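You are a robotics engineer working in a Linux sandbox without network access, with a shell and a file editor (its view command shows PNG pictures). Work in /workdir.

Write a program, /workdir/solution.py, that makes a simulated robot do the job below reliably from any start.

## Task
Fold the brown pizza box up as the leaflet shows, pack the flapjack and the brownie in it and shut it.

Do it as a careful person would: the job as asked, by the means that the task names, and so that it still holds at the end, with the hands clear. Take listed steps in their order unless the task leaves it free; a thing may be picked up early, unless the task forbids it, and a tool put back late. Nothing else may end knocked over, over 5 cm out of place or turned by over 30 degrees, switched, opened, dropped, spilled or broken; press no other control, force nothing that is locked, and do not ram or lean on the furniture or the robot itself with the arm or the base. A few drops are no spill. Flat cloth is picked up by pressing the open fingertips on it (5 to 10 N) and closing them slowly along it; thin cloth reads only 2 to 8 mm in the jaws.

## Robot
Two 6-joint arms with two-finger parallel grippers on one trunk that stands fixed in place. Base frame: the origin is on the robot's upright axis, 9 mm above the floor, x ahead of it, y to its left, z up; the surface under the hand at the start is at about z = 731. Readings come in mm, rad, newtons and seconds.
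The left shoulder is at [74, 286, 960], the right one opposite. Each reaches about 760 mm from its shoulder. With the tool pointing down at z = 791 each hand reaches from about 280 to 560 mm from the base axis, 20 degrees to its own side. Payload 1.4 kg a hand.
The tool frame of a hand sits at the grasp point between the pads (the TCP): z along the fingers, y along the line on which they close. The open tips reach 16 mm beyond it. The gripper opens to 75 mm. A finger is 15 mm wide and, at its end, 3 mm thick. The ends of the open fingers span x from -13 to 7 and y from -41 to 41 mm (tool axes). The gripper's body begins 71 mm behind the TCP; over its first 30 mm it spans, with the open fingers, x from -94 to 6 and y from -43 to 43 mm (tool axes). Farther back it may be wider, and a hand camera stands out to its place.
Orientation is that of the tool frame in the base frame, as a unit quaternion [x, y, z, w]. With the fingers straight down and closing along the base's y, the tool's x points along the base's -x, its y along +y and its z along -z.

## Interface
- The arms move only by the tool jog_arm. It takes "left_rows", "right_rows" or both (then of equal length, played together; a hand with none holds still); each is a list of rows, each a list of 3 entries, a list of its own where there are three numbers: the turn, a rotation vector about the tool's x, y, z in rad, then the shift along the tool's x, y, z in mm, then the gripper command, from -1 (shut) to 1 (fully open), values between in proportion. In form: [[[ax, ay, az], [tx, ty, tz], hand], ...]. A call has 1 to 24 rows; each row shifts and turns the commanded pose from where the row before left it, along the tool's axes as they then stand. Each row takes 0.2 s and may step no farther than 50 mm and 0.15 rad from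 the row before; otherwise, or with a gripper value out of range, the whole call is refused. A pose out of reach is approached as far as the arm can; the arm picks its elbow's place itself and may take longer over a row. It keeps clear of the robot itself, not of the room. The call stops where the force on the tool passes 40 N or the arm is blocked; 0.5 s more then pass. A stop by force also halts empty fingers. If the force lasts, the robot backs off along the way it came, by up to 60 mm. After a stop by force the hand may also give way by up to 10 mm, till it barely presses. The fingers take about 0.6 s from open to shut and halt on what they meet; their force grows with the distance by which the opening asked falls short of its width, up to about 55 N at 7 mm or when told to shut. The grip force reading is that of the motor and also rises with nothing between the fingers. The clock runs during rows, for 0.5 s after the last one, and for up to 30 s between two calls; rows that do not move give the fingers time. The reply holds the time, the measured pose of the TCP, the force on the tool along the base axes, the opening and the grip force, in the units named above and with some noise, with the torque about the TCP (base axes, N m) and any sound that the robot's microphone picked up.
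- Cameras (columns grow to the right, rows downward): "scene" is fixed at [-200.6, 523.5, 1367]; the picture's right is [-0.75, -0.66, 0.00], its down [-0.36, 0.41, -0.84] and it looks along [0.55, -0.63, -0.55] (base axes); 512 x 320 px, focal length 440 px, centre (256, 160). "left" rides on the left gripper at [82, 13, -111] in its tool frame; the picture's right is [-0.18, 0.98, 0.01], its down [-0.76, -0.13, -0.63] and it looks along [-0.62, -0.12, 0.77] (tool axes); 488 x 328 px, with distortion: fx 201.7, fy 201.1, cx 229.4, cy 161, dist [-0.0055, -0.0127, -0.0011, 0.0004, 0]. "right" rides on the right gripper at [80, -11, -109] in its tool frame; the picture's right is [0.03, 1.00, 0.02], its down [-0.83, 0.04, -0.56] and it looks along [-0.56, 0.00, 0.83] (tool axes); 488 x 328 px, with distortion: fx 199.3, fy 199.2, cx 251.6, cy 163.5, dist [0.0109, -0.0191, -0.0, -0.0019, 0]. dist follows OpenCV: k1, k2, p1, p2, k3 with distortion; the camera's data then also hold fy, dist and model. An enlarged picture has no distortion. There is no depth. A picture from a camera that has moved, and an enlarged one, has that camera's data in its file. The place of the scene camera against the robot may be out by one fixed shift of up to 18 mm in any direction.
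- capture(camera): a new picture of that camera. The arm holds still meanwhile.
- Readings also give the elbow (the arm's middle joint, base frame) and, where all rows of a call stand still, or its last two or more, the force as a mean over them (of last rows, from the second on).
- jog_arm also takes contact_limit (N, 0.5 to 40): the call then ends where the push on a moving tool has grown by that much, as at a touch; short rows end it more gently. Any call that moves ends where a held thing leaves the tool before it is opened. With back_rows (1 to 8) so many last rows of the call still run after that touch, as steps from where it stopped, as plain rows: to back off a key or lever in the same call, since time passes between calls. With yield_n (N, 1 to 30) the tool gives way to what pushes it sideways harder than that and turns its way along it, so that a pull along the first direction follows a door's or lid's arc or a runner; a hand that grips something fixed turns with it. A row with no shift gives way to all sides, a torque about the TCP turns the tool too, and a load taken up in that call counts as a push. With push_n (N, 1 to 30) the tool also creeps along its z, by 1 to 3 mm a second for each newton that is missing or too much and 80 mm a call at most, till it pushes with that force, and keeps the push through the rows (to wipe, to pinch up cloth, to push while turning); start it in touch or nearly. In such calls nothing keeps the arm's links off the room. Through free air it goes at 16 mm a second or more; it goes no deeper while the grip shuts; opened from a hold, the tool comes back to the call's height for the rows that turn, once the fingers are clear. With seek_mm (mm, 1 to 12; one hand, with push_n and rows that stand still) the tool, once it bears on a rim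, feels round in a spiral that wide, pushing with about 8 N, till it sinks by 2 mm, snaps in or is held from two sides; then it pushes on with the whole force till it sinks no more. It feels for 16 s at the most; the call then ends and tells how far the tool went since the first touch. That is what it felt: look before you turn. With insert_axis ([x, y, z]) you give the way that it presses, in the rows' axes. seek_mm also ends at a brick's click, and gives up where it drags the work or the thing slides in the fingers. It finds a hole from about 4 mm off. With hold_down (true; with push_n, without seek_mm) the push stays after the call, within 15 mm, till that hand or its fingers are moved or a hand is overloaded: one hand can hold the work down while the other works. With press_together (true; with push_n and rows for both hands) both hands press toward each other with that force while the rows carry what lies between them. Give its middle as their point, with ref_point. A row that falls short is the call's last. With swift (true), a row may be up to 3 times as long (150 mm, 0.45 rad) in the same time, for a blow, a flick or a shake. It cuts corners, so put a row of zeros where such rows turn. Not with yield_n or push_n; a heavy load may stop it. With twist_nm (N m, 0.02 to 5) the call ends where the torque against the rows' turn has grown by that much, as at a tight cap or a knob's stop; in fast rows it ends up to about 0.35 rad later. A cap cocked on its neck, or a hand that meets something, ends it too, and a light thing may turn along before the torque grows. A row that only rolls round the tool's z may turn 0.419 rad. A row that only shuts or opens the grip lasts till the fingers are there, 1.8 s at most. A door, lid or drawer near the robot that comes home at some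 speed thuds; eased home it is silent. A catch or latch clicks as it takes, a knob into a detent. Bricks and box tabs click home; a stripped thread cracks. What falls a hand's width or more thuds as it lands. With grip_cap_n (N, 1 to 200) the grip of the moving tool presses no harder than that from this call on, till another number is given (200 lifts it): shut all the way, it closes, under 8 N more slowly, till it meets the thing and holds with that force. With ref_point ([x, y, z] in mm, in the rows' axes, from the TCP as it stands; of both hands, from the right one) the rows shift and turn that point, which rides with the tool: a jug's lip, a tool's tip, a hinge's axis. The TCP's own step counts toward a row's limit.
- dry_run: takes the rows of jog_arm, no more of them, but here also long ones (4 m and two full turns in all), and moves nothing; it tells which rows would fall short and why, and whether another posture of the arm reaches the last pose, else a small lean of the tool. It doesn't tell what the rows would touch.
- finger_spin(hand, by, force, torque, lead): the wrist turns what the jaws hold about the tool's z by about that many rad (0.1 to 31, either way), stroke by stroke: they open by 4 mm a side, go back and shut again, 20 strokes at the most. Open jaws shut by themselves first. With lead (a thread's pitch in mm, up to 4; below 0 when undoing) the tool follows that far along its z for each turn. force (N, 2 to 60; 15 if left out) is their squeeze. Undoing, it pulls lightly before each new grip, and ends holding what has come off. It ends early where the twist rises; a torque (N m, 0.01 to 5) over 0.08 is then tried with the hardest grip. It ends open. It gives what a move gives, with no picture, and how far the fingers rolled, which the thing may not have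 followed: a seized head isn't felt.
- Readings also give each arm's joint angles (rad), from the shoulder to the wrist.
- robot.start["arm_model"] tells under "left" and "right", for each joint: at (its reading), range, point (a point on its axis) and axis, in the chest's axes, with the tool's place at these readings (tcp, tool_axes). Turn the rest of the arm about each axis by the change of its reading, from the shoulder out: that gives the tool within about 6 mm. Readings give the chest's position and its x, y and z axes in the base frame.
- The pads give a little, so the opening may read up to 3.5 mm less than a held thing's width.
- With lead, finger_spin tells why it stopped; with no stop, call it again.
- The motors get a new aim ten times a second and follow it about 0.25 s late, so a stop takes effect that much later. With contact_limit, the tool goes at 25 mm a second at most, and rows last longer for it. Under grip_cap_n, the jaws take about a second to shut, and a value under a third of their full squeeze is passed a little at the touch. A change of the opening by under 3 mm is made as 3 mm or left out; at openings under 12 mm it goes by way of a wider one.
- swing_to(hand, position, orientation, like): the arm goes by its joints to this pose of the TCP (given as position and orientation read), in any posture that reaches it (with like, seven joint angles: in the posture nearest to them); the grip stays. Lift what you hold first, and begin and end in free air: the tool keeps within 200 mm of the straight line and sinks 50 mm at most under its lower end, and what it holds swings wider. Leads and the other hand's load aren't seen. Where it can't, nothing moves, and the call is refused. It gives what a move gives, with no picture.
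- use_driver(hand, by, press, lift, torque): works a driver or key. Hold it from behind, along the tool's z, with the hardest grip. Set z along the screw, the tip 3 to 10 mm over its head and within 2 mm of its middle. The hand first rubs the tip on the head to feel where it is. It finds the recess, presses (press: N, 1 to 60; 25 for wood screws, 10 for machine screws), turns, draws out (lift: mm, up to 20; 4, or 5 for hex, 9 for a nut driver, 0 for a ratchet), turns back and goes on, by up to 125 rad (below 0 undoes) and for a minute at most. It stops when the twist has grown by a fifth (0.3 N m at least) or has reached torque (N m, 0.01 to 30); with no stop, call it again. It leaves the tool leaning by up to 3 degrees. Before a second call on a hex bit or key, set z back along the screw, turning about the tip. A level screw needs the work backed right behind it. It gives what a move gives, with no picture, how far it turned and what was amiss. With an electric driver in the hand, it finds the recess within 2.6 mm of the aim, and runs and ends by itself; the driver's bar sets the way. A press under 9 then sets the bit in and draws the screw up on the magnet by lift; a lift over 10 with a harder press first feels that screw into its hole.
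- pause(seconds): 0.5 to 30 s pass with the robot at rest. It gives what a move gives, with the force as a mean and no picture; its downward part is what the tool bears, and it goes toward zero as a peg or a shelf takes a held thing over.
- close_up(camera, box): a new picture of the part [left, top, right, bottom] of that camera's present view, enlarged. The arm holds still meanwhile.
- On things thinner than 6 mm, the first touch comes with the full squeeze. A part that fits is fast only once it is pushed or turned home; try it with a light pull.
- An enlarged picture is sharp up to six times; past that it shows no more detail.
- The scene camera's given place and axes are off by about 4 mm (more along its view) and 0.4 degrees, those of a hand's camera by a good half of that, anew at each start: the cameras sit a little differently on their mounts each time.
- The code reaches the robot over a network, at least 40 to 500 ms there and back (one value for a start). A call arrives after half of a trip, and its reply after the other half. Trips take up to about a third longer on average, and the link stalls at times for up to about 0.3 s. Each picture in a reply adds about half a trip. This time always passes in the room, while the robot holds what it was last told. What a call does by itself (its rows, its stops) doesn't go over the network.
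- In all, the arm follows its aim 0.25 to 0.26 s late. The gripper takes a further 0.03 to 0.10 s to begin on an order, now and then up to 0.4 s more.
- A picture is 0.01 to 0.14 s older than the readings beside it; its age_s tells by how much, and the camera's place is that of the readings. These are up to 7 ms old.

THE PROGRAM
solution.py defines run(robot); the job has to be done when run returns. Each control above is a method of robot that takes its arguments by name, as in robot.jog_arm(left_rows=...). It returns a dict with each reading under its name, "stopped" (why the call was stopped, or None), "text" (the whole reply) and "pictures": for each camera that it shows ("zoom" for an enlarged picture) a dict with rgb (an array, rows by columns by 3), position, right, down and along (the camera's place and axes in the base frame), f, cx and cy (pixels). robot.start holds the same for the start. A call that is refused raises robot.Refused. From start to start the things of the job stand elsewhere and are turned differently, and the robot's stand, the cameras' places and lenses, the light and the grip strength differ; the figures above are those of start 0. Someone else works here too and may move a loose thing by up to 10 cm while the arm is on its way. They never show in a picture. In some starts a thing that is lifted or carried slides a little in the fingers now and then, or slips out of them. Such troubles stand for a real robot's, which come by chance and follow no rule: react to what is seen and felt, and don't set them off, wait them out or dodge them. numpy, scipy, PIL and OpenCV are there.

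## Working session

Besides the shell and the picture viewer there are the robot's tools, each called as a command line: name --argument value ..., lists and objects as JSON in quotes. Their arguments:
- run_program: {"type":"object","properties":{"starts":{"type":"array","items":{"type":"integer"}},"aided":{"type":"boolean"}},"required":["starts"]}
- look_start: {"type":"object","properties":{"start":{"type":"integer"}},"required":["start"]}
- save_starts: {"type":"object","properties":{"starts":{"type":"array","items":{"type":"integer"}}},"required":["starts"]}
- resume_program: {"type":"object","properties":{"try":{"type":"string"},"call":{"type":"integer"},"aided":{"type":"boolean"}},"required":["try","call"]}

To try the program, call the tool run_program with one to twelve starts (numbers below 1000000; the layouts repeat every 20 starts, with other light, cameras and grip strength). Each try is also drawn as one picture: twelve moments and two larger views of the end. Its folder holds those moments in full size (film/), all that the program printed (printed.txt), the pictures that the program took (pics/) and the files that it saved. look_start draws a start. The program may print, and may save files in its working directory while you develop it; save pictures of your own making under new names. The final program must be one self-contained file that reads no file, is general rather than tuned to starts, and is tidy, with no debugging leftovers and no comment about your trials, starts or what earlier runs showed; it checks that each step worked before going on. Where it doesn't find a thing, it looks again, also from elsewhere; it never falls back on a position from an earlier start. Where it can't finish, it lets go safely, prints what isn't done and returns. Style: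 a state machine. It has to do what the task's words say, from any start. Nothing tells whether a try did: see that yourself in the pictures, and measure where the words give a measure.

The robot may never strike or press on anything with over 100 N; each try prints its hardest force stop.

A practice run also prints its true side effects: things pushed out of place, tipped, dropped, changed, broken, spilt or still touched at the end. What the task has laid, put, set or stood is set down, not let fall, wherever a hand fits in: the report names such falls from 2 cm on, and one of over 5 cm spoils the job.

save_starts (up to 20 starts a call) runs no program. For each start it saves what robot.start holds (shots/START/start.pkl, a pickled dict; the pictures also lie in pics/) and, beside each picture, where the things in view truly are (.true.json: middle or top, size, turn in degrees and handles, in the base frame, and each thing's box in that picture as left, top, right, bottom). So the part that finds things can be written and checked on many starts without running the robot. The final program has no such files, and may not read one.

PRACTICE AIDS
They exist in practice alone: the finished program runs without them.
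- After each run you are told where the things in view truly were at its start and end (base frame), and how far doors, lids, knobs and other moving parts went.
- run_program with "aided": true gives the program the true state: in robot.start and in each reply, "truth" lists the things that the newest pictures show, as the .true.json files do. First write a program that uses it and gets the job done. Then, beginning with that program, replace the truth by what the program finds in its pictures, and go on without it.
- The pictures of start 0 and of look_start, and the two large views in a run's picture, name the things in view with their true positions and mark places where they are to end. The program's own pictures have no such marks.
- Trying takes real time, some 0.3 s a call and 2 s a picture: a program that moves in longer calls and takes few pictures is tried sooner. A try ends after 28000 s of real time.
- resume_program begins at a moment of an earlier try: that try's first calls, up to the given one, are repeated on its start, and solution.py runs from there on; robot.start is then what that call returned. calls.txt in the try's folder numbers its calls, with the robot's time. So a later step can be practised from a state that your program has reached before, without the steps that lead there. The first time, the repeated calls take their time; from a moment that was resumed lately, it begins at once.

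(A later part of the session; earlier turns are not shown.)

View /workdir/my/packed_077b.png

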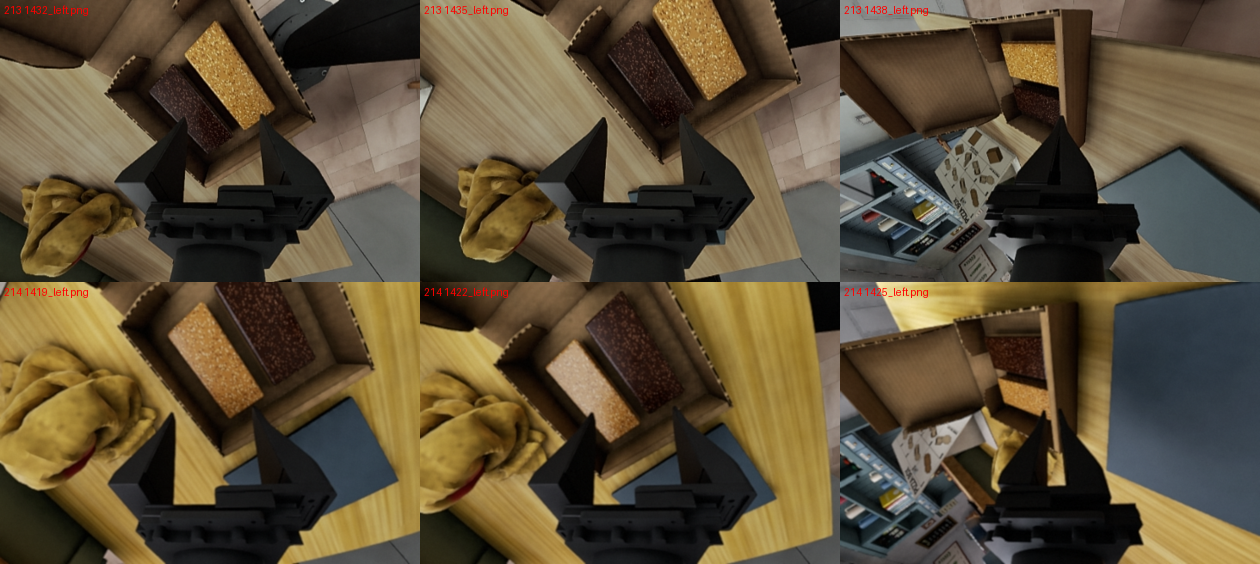

